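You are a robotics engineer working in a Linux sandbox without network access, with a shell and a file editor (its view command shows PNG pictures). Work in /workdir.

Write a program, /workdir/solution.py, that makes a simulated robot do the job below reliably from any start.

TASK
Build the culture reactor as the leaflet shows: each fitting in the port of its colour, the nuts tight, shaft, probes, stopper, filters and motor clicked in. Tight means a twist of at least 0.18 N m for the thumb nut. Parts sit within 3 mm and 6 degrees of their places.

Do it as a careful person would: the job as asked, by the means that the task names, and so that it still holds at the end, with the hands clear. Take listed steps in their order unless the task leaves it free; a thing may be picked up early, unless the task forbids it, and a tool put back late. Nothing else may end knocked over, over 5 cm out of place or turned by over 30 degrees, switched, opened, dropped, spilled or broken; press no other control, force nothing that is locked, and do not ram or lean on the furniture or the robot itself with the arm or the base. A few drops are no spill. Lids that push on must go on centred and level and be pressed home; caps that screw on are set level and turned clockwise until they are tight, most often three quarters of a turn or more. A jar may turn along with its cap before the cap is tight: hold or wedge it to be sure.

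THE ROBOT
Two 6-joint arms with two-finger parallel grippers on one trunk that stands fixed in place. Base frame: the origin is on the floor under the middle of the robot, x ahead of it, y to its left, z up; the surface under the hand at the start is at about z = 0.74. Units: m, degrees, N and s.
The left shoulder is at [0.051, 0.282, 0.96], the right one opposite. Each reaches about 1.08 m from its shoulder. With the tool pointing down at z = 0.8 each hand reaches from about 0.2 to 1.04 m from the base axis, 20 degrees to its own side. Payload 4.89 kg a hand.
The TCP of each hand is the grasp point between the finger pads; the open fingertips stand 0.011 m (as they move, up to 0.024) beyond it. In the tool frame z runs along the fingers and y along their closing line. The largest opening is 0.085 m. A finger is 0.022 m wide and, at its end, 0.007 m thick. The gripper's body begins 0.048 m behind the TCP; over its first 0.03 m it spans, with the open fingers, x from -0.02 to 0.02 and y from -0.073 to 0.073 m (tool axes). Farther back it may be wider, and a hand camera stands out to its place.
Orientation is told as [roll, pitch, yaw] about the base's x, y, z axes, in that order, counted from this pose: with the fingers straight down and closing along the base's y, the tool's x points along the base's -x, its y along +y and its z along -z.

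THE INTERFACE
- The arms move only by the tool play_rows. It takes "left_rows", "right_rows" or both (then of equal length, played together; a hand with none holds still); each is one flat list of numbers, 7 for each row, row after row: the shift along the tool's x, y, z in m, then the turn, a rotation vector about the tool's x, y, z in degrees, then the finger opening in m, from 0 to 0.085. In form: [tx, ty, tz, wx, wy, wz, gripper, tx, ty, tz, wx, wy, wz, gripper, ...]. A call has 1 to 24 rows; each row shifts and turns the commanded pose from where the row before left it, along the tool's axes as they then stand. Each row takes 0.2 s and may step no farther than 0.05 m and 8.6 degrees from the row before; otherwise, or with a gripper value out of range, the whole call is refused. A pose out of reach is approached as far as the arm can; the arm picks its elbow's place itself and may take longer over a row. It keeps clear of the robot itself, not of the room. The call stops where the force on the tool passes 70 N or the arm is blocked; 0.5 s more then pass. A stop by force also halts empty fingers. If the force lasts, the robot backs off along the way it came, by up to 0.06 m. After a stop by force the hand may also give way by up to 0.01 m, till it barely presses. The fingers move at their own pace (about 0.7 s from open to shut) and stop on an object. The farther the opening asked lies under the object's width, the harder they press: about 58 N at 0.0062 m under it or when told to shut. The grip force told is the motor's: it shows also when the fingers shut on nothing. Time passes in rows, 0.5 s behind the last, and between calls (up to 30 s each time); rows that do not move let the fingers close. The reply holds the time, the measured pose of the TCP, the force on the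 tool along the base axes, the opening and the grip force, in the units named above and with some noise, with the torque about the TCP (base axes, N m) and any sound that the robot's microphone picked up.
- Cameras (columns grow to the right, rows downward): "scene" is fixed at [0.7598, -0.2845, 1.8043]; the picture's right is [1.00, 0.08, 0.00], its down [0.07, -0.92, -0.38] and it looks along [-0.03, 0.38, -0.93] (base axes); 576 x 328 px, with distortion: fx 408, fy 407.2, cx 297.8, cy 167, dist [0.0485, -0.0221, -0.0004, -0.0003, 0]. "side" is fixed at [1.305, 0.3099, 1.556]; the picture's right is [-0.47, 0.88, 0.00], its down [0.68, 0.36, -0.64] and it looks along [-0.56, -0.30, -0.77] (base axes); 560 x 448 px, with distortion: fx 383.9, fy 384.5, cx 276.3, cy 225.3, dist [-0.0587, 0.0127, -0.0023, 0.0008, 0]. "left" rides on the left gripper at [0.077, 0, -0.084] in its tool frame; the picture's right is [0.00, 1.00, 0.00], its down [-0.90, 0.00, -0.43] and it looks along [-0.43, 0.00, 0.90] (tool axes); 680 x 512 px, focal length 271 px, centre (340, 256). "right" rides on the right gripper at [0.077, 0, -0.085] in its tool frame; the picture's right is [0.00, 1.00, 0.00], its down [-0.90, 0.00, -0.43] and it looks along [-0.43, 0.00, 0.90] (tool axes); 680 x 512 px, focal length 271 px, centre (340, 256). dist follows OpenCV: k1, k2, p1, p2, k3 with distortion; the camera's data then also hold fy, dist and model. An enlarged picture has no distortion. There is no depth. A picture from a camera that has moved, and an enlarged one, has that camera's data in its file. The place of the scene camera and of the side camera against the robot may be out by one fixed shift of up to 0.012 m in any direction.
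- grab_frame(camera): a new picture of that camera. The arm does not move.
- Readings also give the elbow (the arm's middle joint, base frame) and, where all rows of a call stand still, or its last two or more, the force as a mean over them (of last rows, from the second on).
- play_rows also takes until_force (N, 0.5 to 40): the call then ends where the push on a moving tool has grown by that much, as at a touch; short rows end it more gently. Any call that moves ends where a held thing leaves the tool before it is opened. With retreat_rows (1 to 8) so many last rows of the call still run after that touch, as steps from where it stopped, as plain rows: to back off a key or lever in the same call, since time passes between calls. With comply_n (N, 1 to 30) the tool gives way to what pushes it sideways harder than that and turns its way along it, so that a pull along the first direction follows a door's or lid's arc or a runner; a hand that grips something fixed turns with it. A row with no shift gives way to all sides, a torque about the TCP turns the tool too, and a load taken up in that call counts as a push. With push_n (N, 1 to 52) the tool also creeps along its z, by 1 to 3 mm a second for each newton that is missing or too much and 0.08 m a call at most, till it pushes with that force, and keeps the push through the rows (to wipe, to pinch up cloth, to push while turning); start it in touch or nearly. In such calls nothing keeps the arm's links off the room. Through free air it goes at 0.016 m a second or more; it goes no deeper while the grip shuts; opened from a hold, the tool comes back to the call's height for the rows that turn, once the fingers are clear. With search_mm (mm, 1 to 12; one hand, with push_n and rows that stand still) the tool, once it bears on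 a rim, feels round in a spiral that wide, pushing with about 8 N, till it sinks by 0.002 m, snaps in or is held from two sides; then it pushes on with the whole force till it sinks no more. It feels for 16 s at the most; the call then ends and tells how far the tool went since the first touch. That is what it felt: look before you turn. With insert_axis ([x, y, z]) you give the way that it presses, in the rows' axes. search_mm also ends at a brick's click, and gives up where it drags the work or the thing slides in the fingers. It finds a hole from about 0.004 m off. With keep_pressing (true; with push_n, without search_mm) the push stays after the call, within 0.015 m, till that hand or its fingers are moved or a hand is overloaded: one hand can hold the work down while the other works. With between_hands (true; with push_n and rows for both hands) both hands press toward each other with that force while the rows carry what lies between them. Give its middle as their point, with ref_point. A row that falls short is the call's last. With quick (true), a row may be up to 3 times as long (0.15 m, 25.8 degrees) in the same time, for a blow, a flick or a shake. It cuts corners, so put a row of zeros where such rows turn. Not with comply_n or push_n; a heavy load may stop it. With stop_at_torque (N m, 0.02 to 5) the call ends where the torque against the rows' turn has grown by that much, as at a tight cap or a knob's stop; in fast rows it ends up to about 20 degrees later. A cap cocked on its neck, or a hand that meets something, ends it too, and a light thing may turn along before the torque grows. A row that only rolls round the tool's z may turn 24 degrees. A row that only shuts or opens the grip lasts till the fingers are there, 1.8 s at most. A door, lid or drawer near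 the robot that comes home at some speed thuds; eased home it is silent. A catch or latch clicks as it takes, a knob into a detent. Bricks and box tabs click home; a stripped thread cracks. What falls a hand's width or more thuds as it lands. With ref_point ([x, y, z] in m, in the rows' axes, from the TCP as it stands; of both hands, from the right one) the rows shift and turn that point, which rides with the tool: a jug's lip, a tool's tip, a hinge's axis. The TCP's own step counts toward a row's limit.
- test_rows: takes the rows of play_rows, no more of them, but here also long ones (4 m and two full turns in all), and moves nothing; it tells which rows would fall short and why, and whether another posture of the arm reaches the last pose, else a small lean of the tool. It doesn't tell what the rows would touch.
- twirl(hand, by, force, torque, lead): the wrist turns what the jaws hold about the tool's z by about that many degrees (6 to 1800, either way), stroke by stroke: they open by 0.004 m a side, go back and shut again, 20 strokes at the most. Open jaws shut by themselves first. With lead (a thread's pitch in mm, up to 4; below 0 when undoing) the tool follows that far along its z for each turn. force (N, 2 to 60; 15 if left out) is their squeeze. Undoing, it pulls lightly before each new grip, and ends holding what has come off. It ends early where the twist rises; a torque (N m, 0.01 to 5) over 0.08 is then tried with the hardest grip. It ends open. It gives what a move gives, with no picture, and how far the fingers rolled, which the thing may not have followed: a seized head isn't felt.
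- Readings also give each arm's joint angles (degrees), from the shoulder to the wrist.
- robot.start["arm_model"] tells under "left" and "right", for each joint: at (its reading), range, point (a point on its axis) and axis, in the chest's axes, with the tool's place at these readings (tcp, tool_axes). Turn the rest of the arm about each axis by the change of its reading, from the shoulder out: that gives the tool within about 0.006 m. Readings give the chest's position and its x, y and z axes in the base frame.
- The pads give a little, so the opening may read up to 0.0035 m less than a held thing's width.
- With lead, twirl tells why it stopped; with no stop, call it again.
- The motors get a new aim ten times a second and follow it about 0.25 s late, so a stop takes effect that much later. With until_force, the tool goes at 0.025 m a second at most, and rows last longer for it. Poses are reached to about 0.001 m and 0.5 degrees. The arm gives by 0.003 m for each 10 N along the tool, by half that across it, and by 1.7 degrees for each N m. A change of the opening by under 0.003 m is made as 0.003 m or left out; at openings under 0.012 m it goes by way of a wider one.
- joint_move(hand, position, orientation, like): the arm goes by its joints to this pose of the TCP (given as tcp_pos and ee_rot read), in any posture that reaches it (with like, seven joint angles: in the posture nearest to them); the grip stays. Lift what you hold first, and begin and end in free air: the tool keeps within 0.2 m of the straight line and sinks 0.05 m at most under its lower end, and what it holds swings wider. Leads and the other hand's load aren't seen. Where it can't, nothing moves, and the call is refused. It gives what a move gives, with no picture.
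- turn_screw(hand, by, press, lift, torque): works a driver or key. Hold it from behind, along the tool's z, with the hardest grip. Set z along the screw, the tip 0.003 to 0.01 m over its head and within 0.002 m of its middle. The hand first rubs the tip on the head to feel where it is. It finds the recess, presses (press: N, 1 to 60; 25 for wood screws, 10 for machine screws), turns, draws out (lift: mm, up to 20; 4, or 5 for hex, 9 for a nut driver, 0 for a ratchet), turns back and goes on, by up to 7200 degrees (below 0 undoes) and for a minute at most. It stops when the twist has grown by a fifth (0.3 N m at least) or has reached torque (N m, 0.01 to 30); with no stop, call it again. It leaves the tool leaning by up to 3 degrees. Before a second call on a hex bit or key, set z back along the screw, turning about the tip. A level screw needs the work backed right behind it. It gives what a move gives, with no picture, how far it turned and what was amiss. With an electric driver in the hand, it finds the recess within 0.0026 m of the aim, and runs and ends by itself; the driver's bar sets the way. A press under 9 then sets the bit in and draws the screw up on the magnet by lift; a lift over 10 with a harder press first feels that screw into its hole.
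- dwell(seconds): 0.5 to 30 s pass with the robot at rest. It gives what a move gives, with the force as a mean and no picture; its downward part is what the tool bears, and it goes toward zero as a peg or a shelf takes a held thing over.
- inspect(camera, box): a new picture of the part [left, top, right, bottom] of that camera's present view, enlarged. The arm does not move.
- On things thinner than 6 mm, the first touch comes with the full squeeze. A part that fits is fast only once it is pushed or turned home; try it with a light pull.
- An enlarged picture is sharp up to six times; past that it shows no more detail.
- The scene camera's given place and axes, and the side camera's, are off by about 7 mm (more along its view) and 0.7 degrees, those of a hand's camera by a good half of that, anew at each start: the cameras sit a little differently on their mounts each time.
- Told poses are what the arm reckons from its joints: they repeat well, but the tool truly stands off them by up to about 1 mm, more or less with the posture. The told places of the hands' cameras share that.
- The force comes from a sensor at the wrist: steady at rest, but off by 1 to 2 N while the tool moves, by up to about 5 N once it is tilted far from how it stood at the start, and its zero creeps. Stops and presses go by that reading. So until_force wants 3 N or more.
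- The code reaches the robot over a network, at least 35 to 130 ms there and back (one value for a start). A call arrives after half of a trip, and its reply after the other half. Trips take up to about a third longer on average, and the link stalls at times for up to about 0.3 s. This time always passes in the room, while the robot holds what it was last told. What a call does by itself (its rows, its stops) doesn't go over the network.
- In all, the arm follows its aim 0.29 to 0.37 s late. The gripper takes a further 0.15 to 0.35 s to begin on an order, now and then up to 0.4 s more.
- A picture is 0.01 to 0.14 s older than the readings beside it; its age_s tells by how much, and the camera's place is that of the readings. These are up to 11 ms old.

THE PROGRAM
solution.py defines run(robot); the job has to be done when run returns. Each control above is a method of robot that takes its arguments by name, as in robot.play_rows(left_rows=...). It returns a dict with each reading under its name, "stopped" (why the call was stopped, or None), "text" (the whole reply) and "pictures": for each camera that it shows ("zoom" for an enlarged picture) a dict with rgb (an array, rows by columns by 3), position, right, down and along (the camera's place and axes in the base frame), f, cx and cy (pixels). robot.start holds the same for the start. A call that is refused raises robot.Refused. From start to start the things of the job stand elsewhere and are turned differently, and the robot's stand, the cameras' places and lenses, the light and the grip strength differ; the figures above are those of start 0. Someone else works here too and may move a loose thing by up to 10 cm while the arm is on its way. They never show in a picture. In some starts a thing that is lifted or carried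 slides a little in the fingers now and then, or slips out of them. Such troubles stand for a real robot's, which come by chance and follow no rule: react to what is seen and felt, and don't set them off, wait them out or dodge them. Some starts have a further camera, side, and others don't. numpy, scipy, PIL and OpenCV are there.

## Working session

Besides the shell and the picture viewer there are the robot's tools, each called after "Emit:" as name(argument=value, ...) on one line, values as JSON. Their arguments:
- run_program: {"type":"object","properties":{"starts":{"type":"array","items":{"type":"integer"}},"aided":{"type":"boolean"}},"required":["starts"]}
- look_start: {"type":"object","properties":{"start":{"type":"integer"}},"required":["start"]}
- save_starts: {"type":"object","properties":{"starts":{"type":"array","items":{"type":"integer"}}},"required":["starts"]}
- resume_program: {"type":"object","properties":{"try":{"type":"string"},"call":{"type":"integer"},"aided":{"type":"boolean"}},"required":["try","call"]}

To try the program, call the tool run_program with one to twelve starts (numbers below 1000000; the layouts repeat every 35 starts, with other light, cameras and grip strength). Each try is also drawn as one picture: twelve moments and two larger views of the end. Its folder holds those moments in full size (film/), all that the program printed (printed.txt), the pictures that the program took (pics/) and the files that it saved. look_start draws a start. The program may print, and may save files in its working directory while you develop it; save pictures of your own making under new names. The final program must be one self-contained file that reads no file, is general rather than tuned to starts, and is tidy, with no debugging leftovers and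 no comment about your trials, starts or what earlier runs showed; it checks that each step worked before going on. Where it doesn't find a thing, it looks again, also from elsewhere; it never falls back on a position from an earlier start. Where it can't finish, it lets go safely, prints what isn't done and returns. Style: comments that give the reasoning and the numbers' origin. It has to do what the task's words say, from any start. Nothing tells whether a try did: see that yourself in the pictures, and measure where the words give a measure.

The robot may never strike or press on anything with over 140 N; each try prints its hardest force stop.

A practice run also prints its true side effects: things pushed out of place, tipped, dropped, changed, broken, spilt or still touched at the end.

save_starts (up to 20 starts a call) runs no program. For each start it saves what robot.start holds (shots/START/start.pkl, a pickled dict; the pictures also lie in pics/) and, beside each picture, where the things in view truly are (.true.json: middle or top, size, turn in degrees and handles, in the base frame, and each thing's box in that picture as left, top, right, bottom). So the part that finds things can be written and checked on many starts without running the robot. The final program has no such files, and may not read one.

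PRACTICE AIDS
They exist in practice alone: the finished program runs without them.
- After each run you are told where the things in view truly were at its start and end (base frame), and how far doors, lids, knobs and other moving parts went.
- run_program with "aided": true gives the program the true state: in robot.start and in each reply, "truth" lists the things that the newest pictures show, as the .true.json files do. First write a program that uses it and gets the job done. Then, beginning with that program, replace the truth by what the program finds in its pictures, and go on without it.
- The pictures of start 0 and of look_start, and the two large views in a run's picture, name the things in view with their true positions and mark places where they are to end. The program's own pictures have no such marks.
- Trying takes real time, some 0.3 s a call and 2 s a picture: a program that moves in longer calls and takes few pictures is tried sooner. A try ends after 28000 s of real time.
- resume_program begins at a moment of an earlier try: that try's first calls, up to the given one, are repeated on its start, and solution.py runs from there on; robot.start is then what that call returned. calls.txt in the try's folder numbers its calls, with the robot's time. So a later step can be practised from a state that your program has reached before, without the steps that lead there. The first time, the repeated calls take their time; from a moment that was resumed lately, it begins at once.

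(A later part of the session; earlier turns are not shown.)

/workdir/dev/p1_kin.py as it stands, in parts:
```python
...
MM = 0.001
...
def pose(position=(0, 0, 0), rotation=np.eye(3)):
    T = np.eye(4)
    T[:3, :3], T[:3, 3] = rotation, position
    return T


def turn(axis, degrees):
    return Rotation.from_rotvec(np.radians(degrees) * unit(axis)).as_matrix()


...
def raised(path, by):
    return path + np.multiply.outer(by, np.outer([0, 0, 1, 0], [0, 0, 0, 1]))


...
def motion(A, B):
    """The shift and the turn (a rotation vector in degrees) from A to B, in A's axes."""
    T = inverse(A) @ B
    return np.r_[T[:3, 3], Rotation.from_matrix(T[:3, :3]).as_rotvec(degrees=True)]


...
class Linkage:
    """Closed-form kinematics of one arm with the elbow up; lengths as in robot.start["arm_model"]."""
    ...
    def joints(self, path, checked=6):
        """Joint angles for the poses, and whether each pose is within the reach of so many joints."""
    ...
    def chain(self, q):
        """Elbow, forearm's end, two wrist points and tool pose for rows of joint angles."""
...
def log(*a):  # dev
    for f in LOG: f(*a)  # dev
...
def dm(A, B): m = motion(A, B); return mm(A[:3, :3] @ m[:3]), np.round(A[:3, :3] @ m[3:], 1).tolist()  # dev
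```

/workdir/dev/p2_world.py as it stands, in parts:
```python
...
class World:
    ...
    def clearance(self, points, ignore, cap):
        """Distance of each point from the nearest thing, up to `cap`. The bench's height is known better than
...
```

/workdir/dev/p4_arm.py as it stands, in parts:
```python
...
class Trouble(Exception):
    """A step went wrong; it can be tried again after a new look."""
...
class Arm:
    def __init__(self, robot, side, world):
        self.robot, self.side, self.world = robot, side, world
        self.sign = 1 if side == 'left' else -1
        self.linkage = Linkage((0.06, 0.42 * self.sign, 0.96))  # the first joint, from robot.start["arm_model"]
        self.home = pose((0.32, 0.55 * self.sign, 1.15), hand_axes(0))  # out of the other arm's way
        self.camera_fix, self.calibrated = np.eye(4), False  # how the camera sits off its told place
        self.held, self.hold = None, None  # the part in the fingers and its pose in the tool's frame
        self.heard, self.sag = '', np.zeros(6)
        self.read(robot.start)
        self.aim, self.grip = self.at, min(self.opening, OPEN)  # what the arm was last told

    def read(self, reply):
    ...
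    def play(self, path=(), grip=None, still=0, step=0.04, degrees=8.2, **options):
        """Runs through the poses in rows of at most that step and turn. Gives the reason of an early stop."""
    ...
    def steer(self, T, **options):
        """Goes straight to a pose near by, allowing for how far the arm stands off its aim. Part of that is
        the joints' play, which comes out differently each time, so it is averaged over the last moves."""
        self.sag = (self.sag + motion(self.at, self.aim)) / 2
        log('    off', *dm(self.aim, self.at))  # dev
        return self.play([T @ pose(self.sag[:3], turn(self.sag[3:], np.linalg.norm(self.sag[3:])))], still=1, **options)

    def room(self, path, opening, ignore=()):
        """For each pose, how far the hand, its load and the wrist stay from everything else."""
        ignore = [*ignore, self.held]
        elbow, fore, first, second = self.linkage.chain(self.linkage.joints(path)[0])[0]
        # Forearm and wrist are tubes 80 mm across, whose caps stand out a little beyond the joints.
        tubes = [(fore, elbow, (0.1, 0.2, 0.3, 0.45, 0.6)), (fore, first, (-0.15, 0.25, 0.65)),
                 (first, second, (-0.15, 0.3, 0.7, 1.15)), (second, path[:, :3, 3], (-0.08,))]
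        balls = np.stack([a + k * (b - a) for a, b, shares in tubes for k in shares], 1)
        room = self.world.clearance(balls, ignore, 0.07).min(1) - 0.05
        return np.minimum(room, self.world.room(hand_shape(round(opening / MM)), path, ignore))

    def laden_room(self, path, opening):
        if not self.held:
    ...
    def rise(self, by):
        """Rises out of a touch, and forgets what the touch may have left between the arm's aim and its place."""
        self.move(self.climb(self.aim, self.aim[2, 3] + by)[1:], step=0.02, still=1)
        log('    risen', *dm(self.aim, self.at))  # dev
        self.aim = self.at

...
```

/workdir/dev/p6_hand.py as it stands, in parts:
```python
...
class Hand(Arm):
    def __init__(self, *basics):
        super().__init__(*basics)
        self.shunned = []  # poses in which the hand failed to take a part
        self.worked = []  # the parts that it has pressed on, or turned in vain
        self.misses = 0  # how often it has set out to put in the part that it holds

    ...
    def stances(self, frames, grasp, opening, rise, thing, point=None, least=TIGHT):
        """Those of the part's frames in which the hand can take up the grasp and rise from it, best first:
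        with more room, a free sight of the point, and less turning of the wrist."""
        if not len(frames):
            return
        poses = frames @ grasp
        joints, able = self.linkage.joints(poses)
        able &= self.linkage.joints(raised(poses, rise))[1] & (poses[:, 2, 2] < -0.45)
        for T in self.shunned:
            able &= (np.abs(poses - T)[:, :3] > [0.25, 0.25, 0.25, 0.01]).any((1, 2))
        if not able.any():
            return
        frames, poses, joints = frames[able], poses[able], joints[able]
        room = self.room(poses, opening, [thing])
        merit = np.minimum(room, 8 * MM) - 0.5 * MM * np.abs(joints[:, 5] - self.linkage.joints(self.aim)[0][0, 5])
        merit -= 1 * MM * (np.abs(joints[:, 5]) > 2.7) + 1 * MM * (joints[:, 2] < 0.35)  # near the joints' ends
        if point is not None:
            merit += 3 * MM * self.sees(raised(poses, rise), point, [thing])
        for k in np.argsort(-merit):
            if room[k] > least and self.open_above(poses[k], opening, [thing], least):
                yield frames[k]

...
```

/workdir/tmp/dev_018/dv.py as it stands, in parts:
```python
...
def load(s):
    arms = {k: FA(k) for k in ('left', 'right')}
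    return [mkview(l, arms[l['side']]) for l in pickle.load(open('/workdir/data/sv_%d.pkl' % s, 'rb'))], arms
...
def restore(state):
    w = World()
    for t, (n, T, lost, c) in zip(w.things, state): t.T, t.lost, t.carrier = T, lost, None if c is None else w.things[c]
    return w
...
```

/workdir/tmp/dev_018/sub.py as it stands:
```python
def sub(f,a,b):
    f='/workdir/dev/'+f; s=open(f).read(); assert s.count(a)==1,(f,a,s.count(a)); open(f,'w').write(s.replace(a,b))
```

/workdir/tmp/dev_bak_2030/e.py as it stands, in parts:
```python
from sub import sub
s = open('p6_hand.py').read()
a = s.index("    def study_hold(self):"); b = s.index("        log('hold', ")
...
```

```bash
cd /workdir/dev; cat p2_world.py
```

```text
from p1_kin import *


# ---------------------------------------------------------------- shapes
# One description of each thing serves to find it in pictures and to keep the hand off it. All sizes are in mm
# and were measured on the kit with the hand camera; the origin is the middle of the underside, z points up.

def within(points, box, border):
    inside = (points > box[0] - border) & (points < box[1] + border)
    return functools.reduce(np.logical_and, np.moveaxis(inside, -1, 0))


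def bounds(points):
    return np.array([(column.min(), column.max()) for column in points.T]).T


class Shape:
    def __init__(self, margin=0):
        self.margin = margin * MM  # extra room that the hand leaves it
        self.drums = []    # x, y, bottom, top, radius, inner radius (above 0 for the glass, which hides nothing)
        self.blocks = []   # pose, half sizes
        self.rims = []     # circles that show as edges: x, y, z, radius
        self.bends = []    # blunt circles: x, y, z, radius, and the profile's steps before and after them
        self.flanks = []   # turned faces, which show by their outline: x, y, z0, r0, z1, r1
        self.creases = []  # straight edges: both ends
        self.spots = []    # point, colour

    def turned(self, profile, at=(0, 0)):
        """Adds a turned body from its (height, radius) corners, bottom to top. Blunt corners hardly show,
        except against the background."""
        sides = np.diff(profile, axis=0)
        for k, (z, r) in enumerate(profile):
            if k in (0, len(sides)) or angle(sides[k - 1], sides[k]) > 55:
                self.rim(z, r, at)
            else:
                self.bends.append(np.r_[np.array([*at, z, r]) * MM, sides[k - 1], sides[k]])
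        for (z0, r0), (z1, r1) in zip(profile, profile[1:]):
            if z1 > z0:
                self.flanks.append(np.array([*at, z0, r0, z1, r1]) * MM)
                self.drum(z0, z1, min(r0, r1), at)
        return self

    def rim(self, z, r, at=(0, 0)):
        self.rims.append(np.array([*at, z, r]) * MM)
        return self

    def drum(self, bottom, top, r, at=(0, 0), inner=0):
        self.drums.append(np.array([*at, bottom, top, r, inner]) * MM)
        return self

    def block(self, low, high, T=np.eye(4), edges=True):
        low, high = np.array(low) * MM, np.array(high) * MM
        self.blocks.append((T @ pose((low + high) / 2), np.abs(high - low) / 2))
        if edges:
            for axis, a, b in itertools.product(range(3), (0, 1), (0, 1)):
                ends = [np.where(np.roll([e, a, b], axis), high, low) for e in (0, 1)]
                self.creases.append(apply(T, ends))
        return self

    def spot(self, colour, z, r=0, at=(0, 0), count=1):
        for a in np.arange(count) * 360 / count:
            self.spots.append(((np.array([*at, z]) + r * heading(a)) * MM, colour))
        return self

    def add(self, other, T):
        """Adds another shape that stands upright in the pose T."""
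        def moved(x, y, z):
            return apply(T, (x, y, z))
        self.drums += [np.r_[moved(*d[:3]), d[3] + T[2, 3], d[4:]] for d in other.drums]
        self.rims += [np.r_[moved(*rim[:3]), rim[3]] for rim in other.rims]
        self.bends += [np.r_[moved(*bend[:3]), bend[3:]] for bend in other.bends]
        self.flanks += [np.r_[moved(*f[:3]), f[3], f[4] + T[2, 3], f[5]] for f in other.flanks]
        self.blocks += [(T @ B, half) for B, half in other.blocks]
        self.creases += [apply(T, ends) for ends in other.creases]
        self.spots += [(apply(T, point), colour) for point, colour in other.spots]

    def pieces(self):
        """Points all over the surface of each drum and block, closer together on the thinner ones."""
        def spread(a, b, gap):
            return np.linspace(a, b, max(2, math.ceil((b - a) / gap) + 1))
        points = []
        for x, y, bottom, top, r, inner in self.drums:
            gap = np.clip(r / 2, 4 * MM, 14 * MM)
            rings = [(z, r) for z in spread(bottom, top, gap)] + [(z, inner or r / 2) for z in (bottom, top)]
            points.append(np.array([(x + s * math.cos(a), y + s * math.sin(a), z)
                                    for z, s in rings for a in spread(0, 2 * math.pi, gap / s)[1:]]))
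        for T, half in self.blocks:
            gap = np.clip(half.min(), 4 * MM, 14 * MM)
            grid = np.stack(np.meshgrid(*[spread(-h, h, gap) for h in half]), -1).reshape(-1, 3)
            points.append(apply(T, grid[(np.abs(grid) > half - 1e-6).any(1)]))
        return points

    def skin(self):
        return np.concatenate(self.pieces)

    def box(self):
        return bounds(self.skin)

    def ball(self):
        """Middle and radius of a ball round the shape."""
        return self.box.mean(0), np.linalg.norm(self.skin - self.box.mean(0), axis=1).max()

    def distance(self, points, cap):
        """Distance from the surface, up to `cap`; below 0 inside."""
        distance, near = np.full(len(points), cap), within(points, self.box, cap)
        if not near.any():
            return distance
        points = points[near]
        excess = [np.abs(apply(inverse(T), points)) - half for T, half in self.blocks]
        for x, y, bottom, top, r, inner in self.drums:
            out = np.hypot(points[:, 0] - x, points[:, 1] - y)
            across = np.maximum(out - r, inner - out) if inner else out - r
            excess.append(np.stack([across, np.maximum(bottom - points[:, 2], points[:, 2] - top)], 1))
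        each = [np.linalg.norm(np.maximum(e, 0), axis=1) + np.minimum(e.max(1), 0) for e in excess]
        distance[near] = np.minimum(np.min(each, 0), cap)
        return distance

    def hides(self, points, eye, slack):
        """Which points lie behind the shape, shrunk by `slack`, as seen from the eye."""
        def slab(start, ray, low, high):
            ray = np.where(np.abs(ray) < 1e-9, 1e-9, ray)
            a, b = (low - start) / ray, (high - start) / ray
            return np.minimum(a, b), np.maximum(a, b)
        ray, hidden = eye - points, np.zeros(len(points), bool)
        for T, half in self.blocks:
            enter, leave = slab(apply(inverse(T), points), ray @ T[:3, :3], slack - half, half - slack)
            enter, leave = enter.max(1), leave.min(1)
            hidden |= (np.maximum(enter, 0) < leave) & (leave < 1)  # a block round the eye is the camera's housing
        drums = np.array([d for d in self.drums if not d[5]])
        if len(drums):
            x, y, bottom, top, r, _ = drums.T
            dx, dy, flat = points[:, :1] - x, points[:, 1:2] - y, (ray[:, :2] ** 2).sum(1, keepdims=True) + 1e-12
            nearest = -(dx * ray[:, :1] + dy * ray[:, 1:2]) / flat
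            half = np.sqrt(np.maximum(nearest ** 2 - (dx * dx + dy * dy - (r - slack) ** 2) / flat, 0))
            enter, leave = slab(points[:, 2:], ray[:, 2:], bottom + slack, top - slack)
            enter, leave = np.maximum(enter, nearest - half), np.minimum(leave, nearest + half)
            hidden |= (np.maximum(enter, 0) < np.minimum(leave, 1)).any(1)
        return hidden

    def outline(self, eye, gap):
        """Points, `gap` apart, on all lines that may show as edges from the eye, and the lines' directions."""
        def middles(length):
            n = max(1, round(length / gap))
            return (np.arange(n)[:, None] + 0.5) / n
        points, ways, lines = [], [], list(self.creases)
        for x, y, z, r, *steps in self.rims + self.bends:
            a = 2 * math.pi * middles(max(2 * math.pi * r, 8 * gap))
            if steps:  # only where just one of the two faces is turned away
                out = (eye[0] - x) * np.cos(a) + (eye[1] - y) * np.sin(a) - r
                a = a[(out * steps[::2] - (eye[2] - z) * np.array(steps[1::2])).prod(1) < 0]
            points.append(np.hstack([x + r * np.cos(a), y + r * np.sin(a), z + 0 * a]))
            ways.append(np.hstack([-np.sin(a), np.cos(a), 0 * a]))
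        for x, y, z0, r0, z1, r1 in self.flanks:
            toward = eye - (x, y, z0)
            grazing = (r0 + (r1 - r0) / (z1 - z0) * toward[2]) / max(math.hypot(*toward[:2]), 1e-6)
            if abs(grazing) < 0.95:
                for sign in (1, -1):
                    out = heading(bearing(toward) + sign * math.degrees(math.acos(grazing)))
                    lines.append([(x, y, z0) + r0 * out, (x, y, z1) + r1 * out])
        for k, (a, b) in enumerate(lines):  # flanks show against the background, so they get twice the points
            points.append(a + (b - a) * middles(np.linalg.norm(b - a) * (1 if k < len(self.creases) else 2)))
            ways.append(np.tile(unit(b - a), (len(points[-1]), 1)))
        return np.concatenate(points), np.concatenate(ways)


STUD_CIRCLE, STUD_ANGLES = 74, (90, 215, 325)  # uneven, so that the head plate fits one way only
PORT_CIRCLE = 36
PORTS = {'red': 0, 'blue': 60, 'yellow': 120, 'green': 180, 'orange': 240, 'black': 300}
BEARING_FLOOR, BEARING_TOP, VESSEL_TOP, STUD_TOP = 27, 45, 110, 132
VESSEL_OUTSIDE, VESSEL_INSIDE = 56, 48.8
PLATE_TOP, COLLAR_TOP, BOSS_TOP = 6, 13, 24


def round_about(radius, degrees):
    return radius * heading(degrees)[:2]


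def base_shape():
    shape = Shape().block((-85, -90, 0), (85, 90, 20)).drum(20, 32, 62, inner=VESSEL_INSIDE)
    shape.drum(20, VESSEL_TOP, VESSEL_OUTSIDE, inner=VESSEL_INSIDE)
    shape.rim(VESSEL_TOP, VESSEL_OUTSIDE).rim(VESSEL_TOP, VESSEL_INSIDE).spot('gasket', VESSEL_TOP, 52.4, count=16)
    shape.drum(20, BEARING_TOP, 11).rim(BEARING_TOP, 11)
    for a in STUD_ANGLES:
        stud = [(20, 6), (VESSEL_TOP, 6), (VESSEL_TOP, 3), (STUD_TOP - 1, 3), (STUD_TOP, 2)]
        shape.turned(stud, round_about(STUD_CIRCLE, a))
    return shape


def plate_shape():
    shape = Shape().drum(0, PLATE_TOP, 62).turned([(PLATE_TOP, 16), (BOSS_TOP - 1.5, 16), (BOSS_TOP, 14.5)])
    shape.rim(BOSS_TOP - 1.5, 16).rim(BOSS_TOP, 5.3)
    for a in STUD_ANGLES:
        shape.rim(PLATE_TOP, 3.45, round_about(STUD_CIRCLE, a))
        for out, r in ((35, 39), (58, 24), (STUD_CIRCLE, 14)):
            shape.drum(0, PLATE_TOP, r, round_about(out, a))
    for colour, a in PORTS.items():
        at = round_about(PORT_CIRCLE, a)
        shape.turned([(PLATE_TOP, 10), (COLLAR_TOP, 10)], at).rim(COLLAR_TOP, 7.5, at)
        shape.spot(colour, COLLAR_TOP, 8.5, at, 4)
    return shape


def impeller_shape(blades, pitch):
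    shape = Shape().turned([(0, 9), (19, 9)]).rim(19, 5.5).drum(0, 10, 20, inner=9)
    for a in np.arange(blades) * 360 / blades:
        shape.block((8, -0.8, -4.9), (20, 0.8, 4.9), pose((0, 0, 5.2 * MM), turn(UP, a) @ turn((1, 0, 0), pitch)))
    return shape


def probe_shape(stem, colour):
    head = [(0, 6), (0, 9), (32, 9), (34, 7), (34, 4.5), (40, 4.5)]
    shape = Shape().turned([(0, 4), (2, 6), *[(stem + z, r) for z, r in head]])
    return shape.rim(stem + 1.8, 9).rim(stem + 6, 9).spot(colour, stem + 34, 7, count=4)


def leaflet_shape():
    """An A3 sheet on a stand, leaning back by 30 degrees; the origin is the middle of its lower edge."""
    shape = Shape(margin=15).block((-210, 0, 0), (210, 1, 300), pose(rotation=turn((1, 0, 0), -30)))
    return shape.block((-210, 150, 0), (210, 191, 250), edges=False)


@functools.lru_cache(maxsize=None)
def hand_shape(opening):
    """The gripper in the tool's frame, for an opening in whole mm; measured with the other hand's camera."""
    inner, tip = opening / 2, tip_length(opening * MM) / MM
    wide, shape = max(66, inner + 31), Shape().drum(-200, -100, 41)
    box = functools.partial(shape.block, edges=False)
    box((-20, -wide, -88), (20, wide, -62))        # knuckles
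    box((-30, -41, -105), (30, 41, -56))           # housing
    box((-20, -25, -62), (20, 25, -48))            # palm
    box((-57, -17, -125), (-35, 17, -84))          # socket for the lead
    box((58, -16, -121), (100, 16, -79))           # camera
    box((35, -7, -131), (65, 7, -103))             # its stalk
    for side in (1, -1):
        box((-11, side * inner, tip - 37.5), (11, side * (inner + 7.5), tip))
        box((-18, side * (inner + 1), -62), (18, side * (inner + 16), tip - 39))
        back = np.array([(0, inner + 13, tip - 6), (0, inner + 30, tip - 48), (0, wide, -62)]) * (1, side, 1)
        for a, b, half in zip(back, back[1:], (12, 15)):  # the finger's slanting back and the link behind it
            along = unit(a - b)
            axes = np.stack([(1, 0, 0), np.cross(along, (1, 0, 0)), along], 1)
            box((-half, 0, 0), (half, -12 * side, np.linalg.norm(a - b)), pose(b * MM, axes))
    return shape


class Kind:
    """A kind of part. It is `width` wide where the pads hold it, and the fingertips reach down to one of the
    heights `lows`, the first if there is room; `lying` gives others for when it lies. The hand may lean by up to
    `lean` when it puts the part in. `period` is the turn about its axis after which it looks the same (0: any
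    turn); `tilt` is that of its axis as the kit is laid out."""

    def __init__(self, shape, width, lows, lying=None, lean=0, period=0, tilt=0, count=1):
        self.shape, self.lean, self.period, self.tilt, self.count = shape, lean, period, tilt, count
        self.width, self.keyed = width * MM, period == 360
        self.lows, self.lying = np.array(lows) * MM, np.array(lying or lows) * MM
        self.length = shape.skin[:, 2].max()
        self.stands = shape.rims[0][3] > 7 * MM  # whether its foot is wide enough to stand it on
        stretches = [d for d in shape.drums if abs(2 * d[4] - self.width) < 0.1 * MM and not d[:2].any()]
        self.core = np.concatenate([np.arange(*d[2:4], 1 * MM) for d in stretches])[:, None] * UP  # its axis there
        self.narrowest = 2 * (stretches[0][5] or stretches[0][4])  # the pads may close in between blades

    def pinches(self):
        """The part as so many other kinds, one for each place by which it can be lifted, those near its middle first."""
        places = [(2 * r, low) for x, y, bottom, top, r, _ in np.array(self.shape.drums) / MM if r > 4 and top - bottom > 8
                  and not (x or y) for low in np.arange(bottom - 6, top - 5, 8 if top - bottom < 30 else 14)]
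        places.sort(key=lambda place: abs(place[1] + 11 - self.length / MM / 2))
        return [Kind(self.shape, width, [low], period=self.period) for width, low in places]

    def corners(self):
        return np.r_[self.shape.outline(UP, 2 * MM)[0], np.zeros((1, 3))]

    def rest(self, tilt, spin):
        """Its pose at that tilt and turn about its axis, with its middle over the origin and its lowest point at 0."""
        R = turn((0, 1, 0), tilt) @ turn(UP, spin)
        return pose((-R[0, 2] * self.length / 2, 0, -(self.corners @ R[2]).min()), R)

    def rests(self):
        """The tilts of its axis in which it stays on a level top: on each side of its profile's hull that it
        would have to be tipped off by 10 degrees or more."""
        drums = np.array(self.shape.drums)
        weights = (drums[:, 3] - drums[:, 2]) * drums[:, 4] ** 2
        centre = np.array([0, np.average(drums[:, 2:4].mean(1), weights=weights)])
        corners = np.array([(side * r, z) for _, _, *ends, r, _ in drums for z in ends for side in (1, -1)])
        hull, tilts = ConvexHull(corners), []
        for ends, (across, along, offset) in zip(hull.simplices, hull.equations):
            height = -(centre[1] * along + offset)
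            spread = (corners[ends] - centre) @ (along, -across)
            if across > -1e-6 and min(spread.max(), -spread.min()) > height * math.tan(math.radians(10)):
                tilts.append(abs(math.degrees(math.atan2(across, -along))))
        return sorted(tilts, key=lambda tilt: abs(tilt - 90))


def ring_shape(radius, height, hole):
    return Shape().turned([(0, radius), (height, radius)]).rim(height, hole)


def nut_shape():
    return Shape().turned([(0, 7.5), (7, 7.5), (7, 13), (18, 13)]).rim(0, 4.3).rim(18, 3.4)


def shaft_shape():
    return Shape().turned([(0, 3.6), (1.5, 5), (119.5, 5), (121, 3.6)])


def filter_shape():
    profile = [(0, 1.7), (2, 3), (9.6, 3), (10, 4), (12, 12.5), (21, 12.5), (23.6, 4), (24, 3), (31, 2.5)]
    return Shape().turned(profile).rim(15.5, 12.5).rim(17.5, 12.5)


def stopper_shape():
    return Shape().turned([(0, 4), (2, 6), (14, 6), (14, 9), (32.4, 9), (34, 7.4)]).rim(15.8, 9).rim(20, 9)


def condenser_shape():
    shape = Shape().turned([(0, 4), (2, 6), (40, 6), (40, 9), (56, 9), (56, 11), (73, 11), (73, 7.5), (86, 7.5)])
    return shape.rim(86, 4.5).spot('orange', 86, 6, count=4)


def air_pipe_shape():
    shape = Shape().turned([(0, 4), (2, 6), (75, 6), (75, 9), (91, 9), (91, 7.5), (121, 7.5)])
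    return shape.rim(108, 7.5).rim(121, 4.5).spot('green', 121, 6, count=4)


def motor_shape():
    shape = Shape().turned([(0, 19.3), (78, 19.3), (80, 17.3), (80, 8), (83, 8)])
    return shape.rim(32, 19.3).rim(52.5, 19.3).rim(65, 19.3).rim(80, 17.3)


KINDS = {
    'stirrer shaft': Kind(shaft_shape(), 10, (94, 102), (54, 66), lean=60),  # too heavy to hold level by its end
    'steel impeller': Kind(impeller_shape(6, 0), 18, (11.5,), period=60),
    'spacer sleeve': Kind(ring_shape(8.5, 20, 7), 17, (4,)),
    'plastic impeller': Kind(impeller_shape(3, 40), 18, (11.5,), period=120),
    'head plate': Kind(plate_shape(), 32, (13.8,), lean=45, period=360),
    'thumb nut': Kind(nut_shape(), 26, (5,), count=3),
    'drive coupling': Kind(ring_shape(10, 18, 6.8), 20, (4.5,)),
    'blanking stopper': Kind(stopper_shape(), 18, (13, 16, 19), lean=60, tilt=90),
    'temperature probe': Kind(probe_shape(60, 'yellow'), 18, (74, 80), lean=60),
    'oxygen probe': Kind(probe_shape(70, 'blue'), 18, (84, 90), lean=60),
    'acidity probe': Kind(probe_shape(70, 'red'), 18, (84, 90), lean=60),
    'vent condenser': Kind(condenser_shape(), 22, (55, 61), lean=60),
    'air pipe': Kind(air_pipe_shape(), 15, (96, 104), lean=60),
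    'filter': Kind(filter_shape(), 25, (6, 9, 12.5), lean=60, tilt=90, count=2),
    'motor': Kind(motor_shape(), 38.6, (36, 45, 56), tilt=90),
}

# The rack's two rows of holes, 47 mm apart; the parts in them stand 4 mm above the bench.
RACK = {'stirrer shaft': (46, 23.5), 'air pipe': (0, 23.5), 'oxygen probe': (-46, 23.5),
        'temperature probe': (46, -23.5), 'acidity probe': (0, -23.5), 'vent condenser': (-46, -23.5)}
RACK_FLOOR, RACK_TOP = 4, 39
HOLDER_TOP, HOLDER_HOLES = 18, ((-42, 6.5), (0, 3.5), (42, 3.5))
SHELVES = {'base': 20, 'head plate': PLATE_TOP, 'rack': RACK_TOP, 'holder': HOLDER_TOP}  # tops that a part can lie on


def rack_shape():
    shape = Shape().block((-68, -44, 0), (68, 44, RACK_TOP))
    for name, at in RACK.items():
        shape.rim(RACK_TOP, 5.5 if name == 'stirrer shaft' else 6.5, at)
    return shape


def holder_shape():
    shape = Shape().block((-62, -20, 0), (62, 20, HOLDER_TOP))
    for x, r in HOLDER_HOLES:
        shape.rim(HOLDER_TOP, r, (x, 0))
    return shape


# ---------------------------------------------------------------- what stands where

class Thing:
    def __init__(self, name, shape, T=np.eye(4), carrier=None, lost=False):
        self.name, self.shape, self.T, self.kind = name, shape, T, KINDS.get(name)
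        self.carrier = carrier  # the thing that it sits in and moves with
        self.lost = lost  # whether it has to be looked for

    @property
    def middle(self):
        return apply(self.T, self.shape.ball[0])

    @property
    def tilt(self):
        return angle(self.T[:3, 2], UP)

    @property
    def skin(self):
        return apply(self.T, self.shape.skin)

    @property
    def foot(self):
        """The point under its middle on the level that it lies on."""
        return np.r_[self.middle[:2], max(self.skin[:, 2].min(), TABLE)]

    @property
    def perched(self):
        """Whether it lies on top of something."""
        return self.tilt > 25 and self.foot[2] > TABLE + 4 * MM

    @property
    def shelf(self):
        """Points all over its broad top."""
        return self.skin[np.abs(self.shape.skin[:, 2] - SHELVES[self.name] * MM) < 0.1 * MM]

    def moved(self, T):
        return Thing(self.name, self.shape, T)


def rack_place(name):
    return pose(np.array([*RACK[name], RACK_FLOOR]) * MM)


class World:
    """All things begin as lost, on the floor under the robot where they are in nothing's way."""

    def __init__(self):
        beam = Shape(margin=20).block((-100, -550, 800), (160, 550, 1000), edges=False)  # carries the two arms
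        rack = Thing('rack', rack_shape(), lost=True)
        furniture = {'base': base_shape(), 'leaflet': leaflet_shape(), 'holder': holder_shape()}
        self.things = [Thing('robot', beam), rack, *[Thing(name, shape, lost=True) for name, shape in furniture.items()]]
        for name, kind in KINDS.items():
            self.things += [Thing(name, kind.shape, rack_place(name), rack) if name in RACK else
                            Thing(name, kind.shape, lost=True) for _ in range(kind.count)]
        self.bench = None  # corners of the bench's top

    def named(self, name):
        return [t for t in self.things if t.name == name]

    def one(self, name):
        return self.named(name)[0]

    def shelves(self):
        """The bench and the other level tops, each as points that span it."""
        border = np.linspace(self.bench, np.roll(self.bench, 1, 0), 25).reshape(-1, 2)
        return [np.c_[border, [TABLE] * len(border)], *[t.shelf for t in self.things if t.name in SHELVES and not t.lost]]

    def inside_bench(self, points):
        """How far each point is from the bench's edge; below 0 beyond it."""
        sides = ConvexHull(self.bench).equations
        return -(np.asarray(points)[..., :2] @ sides[:, :2].T + sides[:, 2]).max(-1)

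    def laden(self, thing):
        """The thing and all that it carries."""
        return [thing, *[t for other in self.things if other.carrier is thing for t in self.laden(other)]]

    def whole(self, thing):
        """A copy of the thing in one piece with all that it carries, and the things that are not part of it."""
        shape, parts = Shape(), self.laden(thing)
        for part in parts:
            shape.add(part.shape, inverse(thing.T) @ part.T)
        return Thing(thing.name, shape, thing.T), self.apart_from(*parts)

    def move(self, thing, T):
        change = T @ inverse(thing.T)
        for part in self.laden(thing):
            part.T = change @ part.T

    def apart_from(self, *things):
        return [t for t in self.things if t not in things]

    def near(self, points, reach, ignore):
        things = self.apart_from(*ignore)
        reaches = np.array([[t.shape.ball[1] + t.shape.margin + reach] for t in things])
        return list(itertools.compress(things, within(np.array([t.middle for t in things]), bounds(points), reaches)))

    def clearance(self, points, ignore, cap):
        """Distance of each point from the nearest thing, up to `cap`. The bench's height is known better than
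        the things' places, so it is counted as 2 mm farther off."""
        flat = points.reshape(-1, 3)
        room = np.minimum(flat[:, 2] - TABLE + 2 * MM, cap)
        for thing in self.near(flat, cap, ignore):
            margin = thing.shape.margin
            room = np.minimum(room, thing.shape.distance(apply(inverse(thing.T), flat), cap + margin) - margin)
        return room.reshape(points.shape[:-1])

    def room(self, shape, path, ignore, cap=0.02):
        """The least clearance of the shape in each of the poses."""
        skins = shape.skin @ path[:, :3, :3].transpose(0, 2, 1) + path[:, None, :3, 3]
        room = self.clearance(skins, ignore, cap).min(1)
        slim = [t.skin for t in self.near(skins.reshape(-1, 3), cap, ignore) if not t.shape.margin]
        if slim:  # a stud could pass between the shape's points, so the things' points are tried as well
            slim = np.concatenate(slim)
            for k, (T, skin) in enumerate(zip(path, skins)):
                points = slim[within(slim, bounds(skin), cap)]
                if len(points) and room[k] > 0:
                    room[k] = min(room[k], shape.distance(apply(inverse(T), points), cap).min())
        return room
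```

```bash
cd /workdir/dev; cat > t53.py <<'E'
import glob, re, ast, os
from dv import *
from p7_job import *
np.set_printoptions(precision=1, suppress=True)
Ls = {'left': Linkage((0.06, .42, .96)), 'right': Linkage((0.06, -.42, .96))}
rec = []
for f in sorted(glob.glob('/workdir/log/0[234]*/log.txt')):
    L = open(f).read().split('\n'); d = os.path.dirname(f)
    for i, l in enumerate(L):
        m = re.match(r'\S+ (fit|hold|confirm|sight) .*#(\d+)', l)
        if not m: continue
        drop = 0; nxt = L[i+1:i+8]
        if m[1] == 'fit' and ' off ' in L[i+1] and any(' grip ' in x for x in nxt[:4]) and not any(' stop ' in x for x in nxt[:4]): drop = .04
        if m[1] == 'hold':
            dn = [re.match(r'\S+\s+down (\S+) \(\[\S+ \S+ (\S+)\]', x) for x in L[i+1:i+14]]; dn = [x for x in dn if x][:3]
            if len(dn) == 3 and not any('blocked' in x for x in L[i+1:i+14]): drop = (float(dn[0][1]) + 18 - float(dn[2][2])) * MM
        try: what, name, T, v, state, tr = pickle.load(open('%s/v%03d.pkl' % (d, int(m[2])), 'rb')); w = restore(state)
        except Exception as e: continue
        at = raised(v['at'], -drop); K = Ls[v['side']]; q, ok = K.joints(at)
        elbow, fore, first, second = [p[0] for p in K.chain(q)[0]]
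        ign = [t for t in w.things if t.name == name or t.name == 'robot']
        for t in w.things: t.shape.margin = 0
        for lab, a, b, ks in (('forearm', fore, elbow, (0, .1, .2, .3, .4, .5, .6, .8)), ('w1cap', fore, first, (-.3,)), ('w1', fore, first, (.5, .75, 1)), ('w2cap', first, second, (-.3,)), ('w2', first, second, (.5,)), ('second', first, second, (1,)), ('w3cap', second, at[:3, 3], (-.12,)), ('w3', second, at[:3, 3], (.2,))):
            P = a + np.array(ks)[:, None] * (b - a); c = w.clearance(P, ign, .12)
            rec.append((lab, c.min(), ks[c.argmin()], d.split('/')[-1], l.split()[0], m[1], name, 'table' if abs(c.min() - (P[c.argmin(), 2] - TABLE + .002)) < 1e-5 else 'thing', L[i + 1 + (m[1] == 'fit')][9:50]))
for lab in dict.fromkeys(r[0] for r in rec):
    for r in sorted((r for r in rec if r[0] == lab), key=lambda r: r[1])[:6]: print(r[0], '%.0f' % (r[1] / MM), *r[2:])
print(len(rec) / 8)
E
./py t53.py
```

```text
forearm 55 0 020_start14 351/662s fit motor thing     off [0.0, -0.3, -0.3] [-0.1, 0.1, -0.
forearm 58 0 035_start125 685/1180s hold motor thing      off [-0.0, -0.8, -0.4] [-0.0, -0.3, 
forearm 60 0 020_start19 395/750s fit motor thing     off [0.2, -1.1, 0.7] [0.1, -0.5, -0.5
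forearm 61 0 041_start167 456/854s fit blanking stopper thing     off [1.9, 1.8, -1.4] [0.3, 0.0, 0.1]
forearm 64 0 041_start143 663/1145s fit blanking stopper thing      off [-0.0, -0.2, 0.8] [-0.0, -0.0, -
forearm 64 0 041_start147 733/1269s hold motor thing      off [0.0, -0.3, 6.6] [-0.2, -0.8, 0.
w1cap 40 -0.3 035_start120 458/832s fit blanking stopper thing     off [0.2, 0.1, -0.8] [-0.0, -0.0, -0.
w1cap 42 -0.3 041_start148 668/1173s fit motor thing      off [0.4, 0.9, 0.4] [-0.0, 0.0, -0.3
w1cap 43 -0.3 035_start125 676/1165s fit motor thing      off [-0.0, 0.1, -0.8] [0.1, 0.2, -0.
w1cap 54 -0.3 026_start34 883/1490s fit motor thing      off [0.6, 0.6, -0.1] [0.3, 0.4, 0.3]
w1cap 55 -0.3 026_start24 207/332s fit head plate thing     off [-0.2, -0.3, -0.7] [0.1, 0.1, -0.
w1cap 56 -0.3 041_start164 207/346s fit head plate thing     off [0.3, -0.2, -0.5] [-0.0, -0.0, 0.
w1 55 1 035_start122 206/342s fit head plate thing     off [0.0, 0.4, -0.1] [0.2, 0.4, 0.1]
w1 55 0.5 030_start41 741/1225s fit filter thing      off [0.6, -0.5, -0.7] [-0.3, -0.2, 0
w1 58 0.75 041_start151 178/296s fit plastic impeller thing     off [0.1, 0.1, 0.8] [-0.2, -0.2, -0.2
w1 63 0.5 035_start130 433/764s fit thumb nut thing     off [0.1, -0.9, -0.9] [-0.1, 0.2, -0.
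w1 65 0.75 035_start130 548/972s hold blanking stopper thing sight head plate ([0.1, 1.2, 0.0], [0.0, 
w1 66 0.5 041_start151 524/939s fit blanking stopper table     off [-0.3, 0.6, 0.4] [-0.0, 0.1, -0.0
w2cap 42 -0.3 041_start151 524/939s fit blanking stopper table     off [-0.3, 0.6, 0.4] [-0.0, 0.1, -0.0
w2cap 42 -0.3 041_start148 633/1113s fit filter table      off [-0.2, 0.3, 0.5] [0.1, -0.1, -0.
w2cap 44 -0.3 035_start120 458/832s fit blanking stopper thing     off [0.2, 0.1, -0.8] [-0.0, -0.0, -0.
w2cap 46 -0.3 041_start147 654/1143s fit filter table      off [0.5, 0.2, -0.6] [-0.3, -0.2, 0.
w2cap 47 -0.3 035_start121 374/688s fit thumb nut thing     off [1.1, 0.2, 0.1] [0.3, -0.1, 0.2]
w2cap 48 -0.3 020_start19 395/750s fit motor thing     off [0.2, -1.1, 0.7] [0.1, -0.5, -0.5
w2 63 0.5 026_start34 671/1165s fit acidity probe thing      off [1.1, -2.1, -0.6] [-0.1, -0.2, 0
w2 73 0.5 041_start161 311/506s hold head plate thing     off [-0.1, 0.9, -0.1] [0.1, -0.1, -0.
w2 75 0.5 026_start21 343/553s hold head plate thing     off [0.4, 1.1, -0.1] [-0.0, -0.1, -0.
w2 76 0.5 030_start41 741/1225s fit filter thing      off [0.6, -0.5, -0.7] [-0.3, -0.2, 0
w2 80 0.5 026_start34 727/1255s fit acidity probe thing      off [0.3, 0.2, 0.2] [-0.1, 0.1, 0.2]
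w2 81 0.5 035_start122 206/342s fit head plate thing     off [0.0, 0.4, -0.1] [0.2, 0.4, 0.1]
second 68 1 035_start125 644/1110s fit filter thing      off [-0.3, -0.2, 0.4] [-0.4, 0.0, 0.
second 70 1 026_start34 671/1165s fit acidity probe thing      off [1.1, -2.1, -0.6] [-0.1, -0.2, 0
second 71 1 024_start33 784/1313s fit filter thing      off [0.9, -0.8, -1.5] [0.4, -0.2, 0.
second 72 1 041_start168 590/1050s fit filter thing      off [-0.6, 2.0, -0.5] [-0.1, -0.4, -
second 74 1 038_start111 776/1350s hold motor thing      off [-0.7, 0.9, 0.5] [0.2, 0.2, 0.3]
second 77 1 040_start111 776/1348s hold motor thing  hold 0.57 ([-0.2, 0.2, 0.1], [0.4, 0.4, 
w3cap 63 -0.12 041_start148 597/1055s fit filter thing      off [0.4, -1.0, 1.3] [-0.3, 0.4, 0.4
w3cap 72 -0.12 041_start140 205/413s hold steel impeller thing hold 0.68 ([-0.0, 0.0, -0.0], [-0.1, -0.2
w3cap 78 -0.12 041_start140 208/416s hold steel impeller thing     off [-0.1, 0.1, -0.5] [0.2, -0.1, 0.0
w3cap 78 -0.12 035_start125 644/1110s fit filter thing      off [-0.3, -0.2, 0.4] [-0.4, 0.0, 0.
w3cap 79 -0.12 041_start159 683/1141s fit filter thing      off [1.0, -0.5, 2.7] [-0.2, -0.4, -0
w3cap 80 -0.12 041_start168 590/1050s fit filter thing      off [-0.6, 2.0, -0.5] [-0.1, -0.4, -
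w3 45 0.2 026_start34 671/1165s fit acidity probe thing      off [1.1, -2.1, -0.6] [-0.1, -0.2, 0
w3 52 0.2 024_start33 605/1064s fit blanking stopper thing      off [-0.3, 0.8, 0.3] [0.0, 0.0, 0.1]
w3 59 0.2 035_start120 458/832s fit blanking stopper thing     off [0.2, 0.1, -0.8] [-0.0, -0.0, -0.
w3 59 0.2 020_start20 360/676s fit filter thing     off [-0.2, 1.0, 1.3] [0.0, -0.1, -0.2
w3 59 0.2 035_start122 545/983s fit blanking stopper thing     off [0.7, -0.3, -0.2] [0.2, -0.2, 0.0
w3 65 0.2 035_start131 462/850s fit blanking stopper thing     off [-0.3, 0.2, 0.0] [-0.4, 0.0, -0.1
3699.0
```

```bash
cd /workdir/dev; cat > e1.py <<'E'
from sub import sub
sub('p4_arm.py', '''        # Forearm and wrist are tubes 80 mm across, whose caps stand out a little beyond the joints.
        tubes = [(fore, elbow, (0.1, 0.2, 0.3, 0.45, 0.6)), (fore, first, (-0.15, 0.25, 0.65)),
                 (first, second, (-0.15, 0.3, 0.7, 1.15)), (second, path[:, :3, 3], (-0.08,))]
        balls = np.stack([a + k * (b - a) for a, b, shares in tubes for k in shares], 1)
        room = self.world.clearance(balls, ignore, 0.07).min(1) - 0.05
''', '''        # The links as rows of balls. The wrist's are tubes 80 mm across whose caps stand out a little beyond the
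        # joints; the forearm ends 67 mm beyond its joint.
        tubes = [(fore, elbow, 0.073, (0, 0.1, 0.2, 0.3, 0.45, 0.6)), (fore, first, 0.053, (-0.2, 0.3, 0.65)),
                 (first, second, 0.052, (-0.15, 0.3, 0.7, 1.15)), (second, path[:, :3, 3], 0.052, (-0.08, 0.1))]
        balls, radii = zip(*[(a + k * (b - a), radius) for a, b, radius, shares in tubes for k in shares])
        room = (self.world.clearance(np.stack(balls, 1), ignore, 0.093) - radii).min(1)
''')
sub('p4_arm.py', '''        self.sag = (self.sag + motion(self.at, self.aim)) / 2
        log('    off', *dm(self.aim, self.at))  # dev
        return self.play([T @ pose(self.sag[:3], turn(self.sag[3:], np.linalg.norm(self.sag[3:])))], still=1, **options)
''', '''        log('    off', *dm(self.aim, self.at))  # dev
        self.check_arrival(self.aim)
        self.sag = (self.sag + motion(self.at, self.aim)) / 2
        stopped = self.play([T @ pose(self.sag[:3], turn(self.sag[3:], np.linalg.norm(self.sag[3:])))], still=1, **options)
        if not stopped or 'blocked' in stopped:
            self.check_arrival(T)
        return stopped

    def check_arrival(self, T):
        """The wrist's sensor does not feel what the arm's links touch, but the hand then falls short."""
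        if np.linalg.norm((self.at - T)[:3, 3]) > 9 * MM:
            self.shunned.append(T)
            self.rise(0.05)
            raise Trouble('something holds the arm up')
''')
sub('p4_arm.py', '''        self.heard, self.sag = '', np.zeros(6)
''', '''        self.shunned = []  # poses in which the hand failed, and which it does not try again
        self.heard, self.sag = '', np.zeros(6)
''')
sub('p6_hand.py', '''        self.shunned = []  # poses in which the hand failed to take a part
''', '')
sub('p6_hand.py', '''            able &= (np.abs(poses - T)[:, :3] > [0.25, 0.25, 0.25, 0.01]).any((1, 2))
''', '''            able &= (np.abs(poses - T)[:, :3, :3] > 0.25).any((1, 2)) | (np.abs(poses - T)[:, :2, 3] > 0.01).any(1)
''')
E
./py e1.py; cat t7.py; cat fake.py | head -80; cat > t54.py <<'E'
import glob, re, ast, numpy as np
out = []
for f in sorted(glob.glob('/workdir/log/0[34]*/log.txt')):
    for l in open(f):
        m = re.match(r'(\S+)\s+down (\S+) \((\[.*?\]), .*\] None', l)
        if m: d = np.array(ast.literal_eval(m[3])) - (0, 0, float(m[2])); out.append((np.linalg.norm(d), f.split('/')[3], l[:100].strip()))
for o in sorted(out)[-6:]: print(*o)
E
./py t54.py
```

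```text
"""offline planning check on a saved survey: which parts can go in directly, which need relocation"""
import os; os.environ['OMP_NUM_THREADS'] = os.environ['OPENBLAS_NUM_THREADS'] = '1'
from dv import *
from p7_job import *
import p1_kin, builtins, io, contextlib
from fake import Fake
cv2.setNumThreads(1)
def stock(s):
    job = Job(Fake(s)); w = job.world
    try: state, w.bench = pickle.load(open('/workdir/data/s_%d.pkl' % s, 'rb'))
    except FileNotFoundError:
        V, arms = load(s); find_big_things(V, w); find_small_parts(V, w, [])
        state = [(t.name, t.T, t.lost, t.carrier and w.things.index(t.carrier)) for t in w.things]; pickle.dump((state, w.bench), open('/workdir/data/s_%d.pkl' % s, 'wb'))
    for t, (n, T, lost, c) in zip(w.things, state): t.T, t.lost, t.carrier = T, lost, None if c is None else w.things[c]
    return job
class Blank:
    def __init__(s, arm): s.arm = arm
def dry(job):
    H = Hand
    H.picture = lambda s, box: Blank(s); H.fit = lambda s, t, *a: (t.moved(t.T), 1); H.accept = lambda s, *a: None; H.study_hold = lambda s: None; H.sight = lambda s, seat: None; H.confirm = lambda s, *a: None; H.clicked = lambda s: s.heard == 'x'
    def mb(s, yaws):
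        h, b = s.use(s.builder), s.base; top = b.T[:3, 3] + .11 * UP
        for k, y in enumerate(yaws): h.peer(b, top, .1, (.19, .28)[k % 2], bearing(top - h.linkage.foot) + y, (25, 10)[k % 2])
    Job.measure_base = mb; Job.find_lost = lambda s: None
    pick, press = H.pick, H.press
    def pk(s, t, g, v): s.robot.width = t.kind.width; return pick(s, t, g, v)
    def pr(s, t): press(s, t); s.heard = 'x'
    steer = H.steer
    def sr(s, T, **k): return steer(s, T, **k) or k.get('until_force') == 5
    if not hasattr(H, 'patched'): H.steer = sr; H.tighten = lambda s, n, f=H.tighten: (setattr(s.robot, 'width', .026), f(s, n)); H.pick = pk; H.press = pr; H.patched = 1
    with contextlib.redirect_stdout(io.StringIO()):
        for st in job.stages(): st()
        job.builder.park()
if __name__ == '__main__':
    import p7_job; p7_job.ATTEMPTS = 2
    for s in map(int, sys.argv[1:]):
        job = stock(s); out = [t.name + ' LOST' for t in job.world.things if t.lost]; t0 = time.process_time()
        p1_kin.LOG[:] = [lambda *a: out.append(' '.join(map(str, (a[1][:5], a[2][5:]) if a[0] == 'pick' else ('MOVE', a[1][:5], a[2][0], a[4][5:]) if a[0] == 'relocate' else a))) if a[0] in ('relocate', 'draw', 'TROUBLE') or a[0] == 'pick' and a[2] != 'lean 0' else None]
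        try: dry(job)
        except Trouble as e: out.append('FAIL ' + str(e))
        print(s, job.builder.side, 'cpu %.0f rows %d' % (time.process_time() - t0, job.builder.robot.n), ' | '.join(out), flush=True)
"""stub robot: checks row limits and reach only"""
import pickle
from p1_kin import *
class Fake:
    class Refused(Exception): pass
    def __init__(s, start=0):
        s.start = pickle.load(open('/workdir/shots/%d/start.pkl' % start, 'rb')); s.r = {k: v for k, v in s.start.items() if k != 'pictures'}; s.r['stopped'] = None; s.r['text'] = ''
        s.T = {h: pose(s.r[h + '_tcp_pos'], Rotation.from_euler('xyz', s.r[h + '_ee_rot'], degrees=True).as_matrix() @ FINGERS_DOWN) for h in ('left', 'right')}; s.n = 0; s.width = 0
    def play_rows(s, **k):
        if 'stop_at_torque' in k: return dict(s.r, stopped='torque')
        for h, sg in (('left', 1), ('right', -1)):
            if h + '_rows' in k:
                rows = np.reshape(k[h + '_rows'], (-1, 7)); assert 1 <= len(rows) <= 24
                for r in rows:
                    assert np.linalg.norm(r[:3]) <= .05 and np.linalg.norm(r[3:6]) <= (24 if np.abs(r[[0, 1, 2, 3, 4]]).max() == 0 else 8.6) and 0 <= r[6] <= .085, r
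                    s.T[h] = s.T[h] @ pose(r[:3], Rotation.from_rotvec(r[3:6], degrees=True).as_matrix()); s.n += 1
                    q = Linkage((.06, .42 * sg, .96)).joints(s.T[h])[0][0]; assert q[2] > .1 and abs(q[5]) < 2.97, q
                s.r[h + '_tcp_pos'] = s.T[h][:3, 3]; s.r[h + '_ee_rot'] = Rotation.from_matrix(s.T[h][:3, :3] @ FINGERS_DOWN).as_euler('xyz', degrees=True); s.r[h + '_opening'] = r[6] or s.width; s.r[h + '_wrist_torque'] = [0, 0, 0 if r[6] else .5]
        return dict(s.r)
    def inspect(s, camera, box): return dict(pictures=dict(zoom=s.start['pictures'][camera]))
    def twirl(s, **k): return dict(s.r, stopped='torque')
2.803569153775237 035_start120 898/1537s   down -2.5 ([-0.1, 0.1, 0.3], [-0.2, -0.3, 0.1]) [-1.8  0.6  3.3] None
2.8160255680657444 041_start159 673/1125s   down -2.5 ([0.3, 0.0, 0.3], [-0.2, 0.0, 0.1]) [-0.9  1.2  6. ] None
2.9171904291629644 035_start125 422/779s   down -2.5 ([0.3, -0.1, 0.4], [0.1, 0.0, 0.2]) [-1.6  0.1  4. ] None
3.0215889859476257 041_start148 339/623s   down -2.5 ([-0.2, 0.3, 0.5], [-0.3, -0.4, 0.4]) [0.9 1.6 5.2] None
3.5114099732158874 035_start119 776/1346s   down -2.5 ([-0.2, -0.2, 1.0], [0.2, -0.2, -0.1]) [-1.4  0.7  3.3] None
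7.398648525237565 035_start125 688/1185s   down -2.5 ([1.3, -1.1, 4.7], [-0.4, -0.6, -0.2]) [-4.1 -1.3 -2.5] None
```

```bash
cd /workdir/dev; sed -i 's/\[:3, 3\]) > 9 \* MM:/[:3, 3]) > 8 * MM:/' p4_arm.py; cat py; (./py t7.py 0 1 2 3 4 5 6 7 8 > ../tmp/t7a.txt 2>&1; ./py t7.py 9 10 11 12 13 14 15 16 17 >> ../tmp/t7a.txt 2>&1) & (./py t7.py 18 19 20 21 22 23 24 25 26 > ../tmp/t7b.txt 2>&1; ./py t7.py 27 28 29 30 31 32 33 34 >> ../tmp/t7b.txt 2>&1); wait; cat ../tmp/t7a.txt ../tmp/t7b.txt | cut -c1-330
```

```text
#!/bin/bash
OMP_NUM_THREADS=1 OPENBLAS_NUM_THREADS=1 PYTHONPATH=/workdir/dev:$PYTHONPATH exec timeout ${T:-560} python "$@"
Still running in the background as job /tmp/bash_jobs.1000/332f758161b3 (pid 13966).
```

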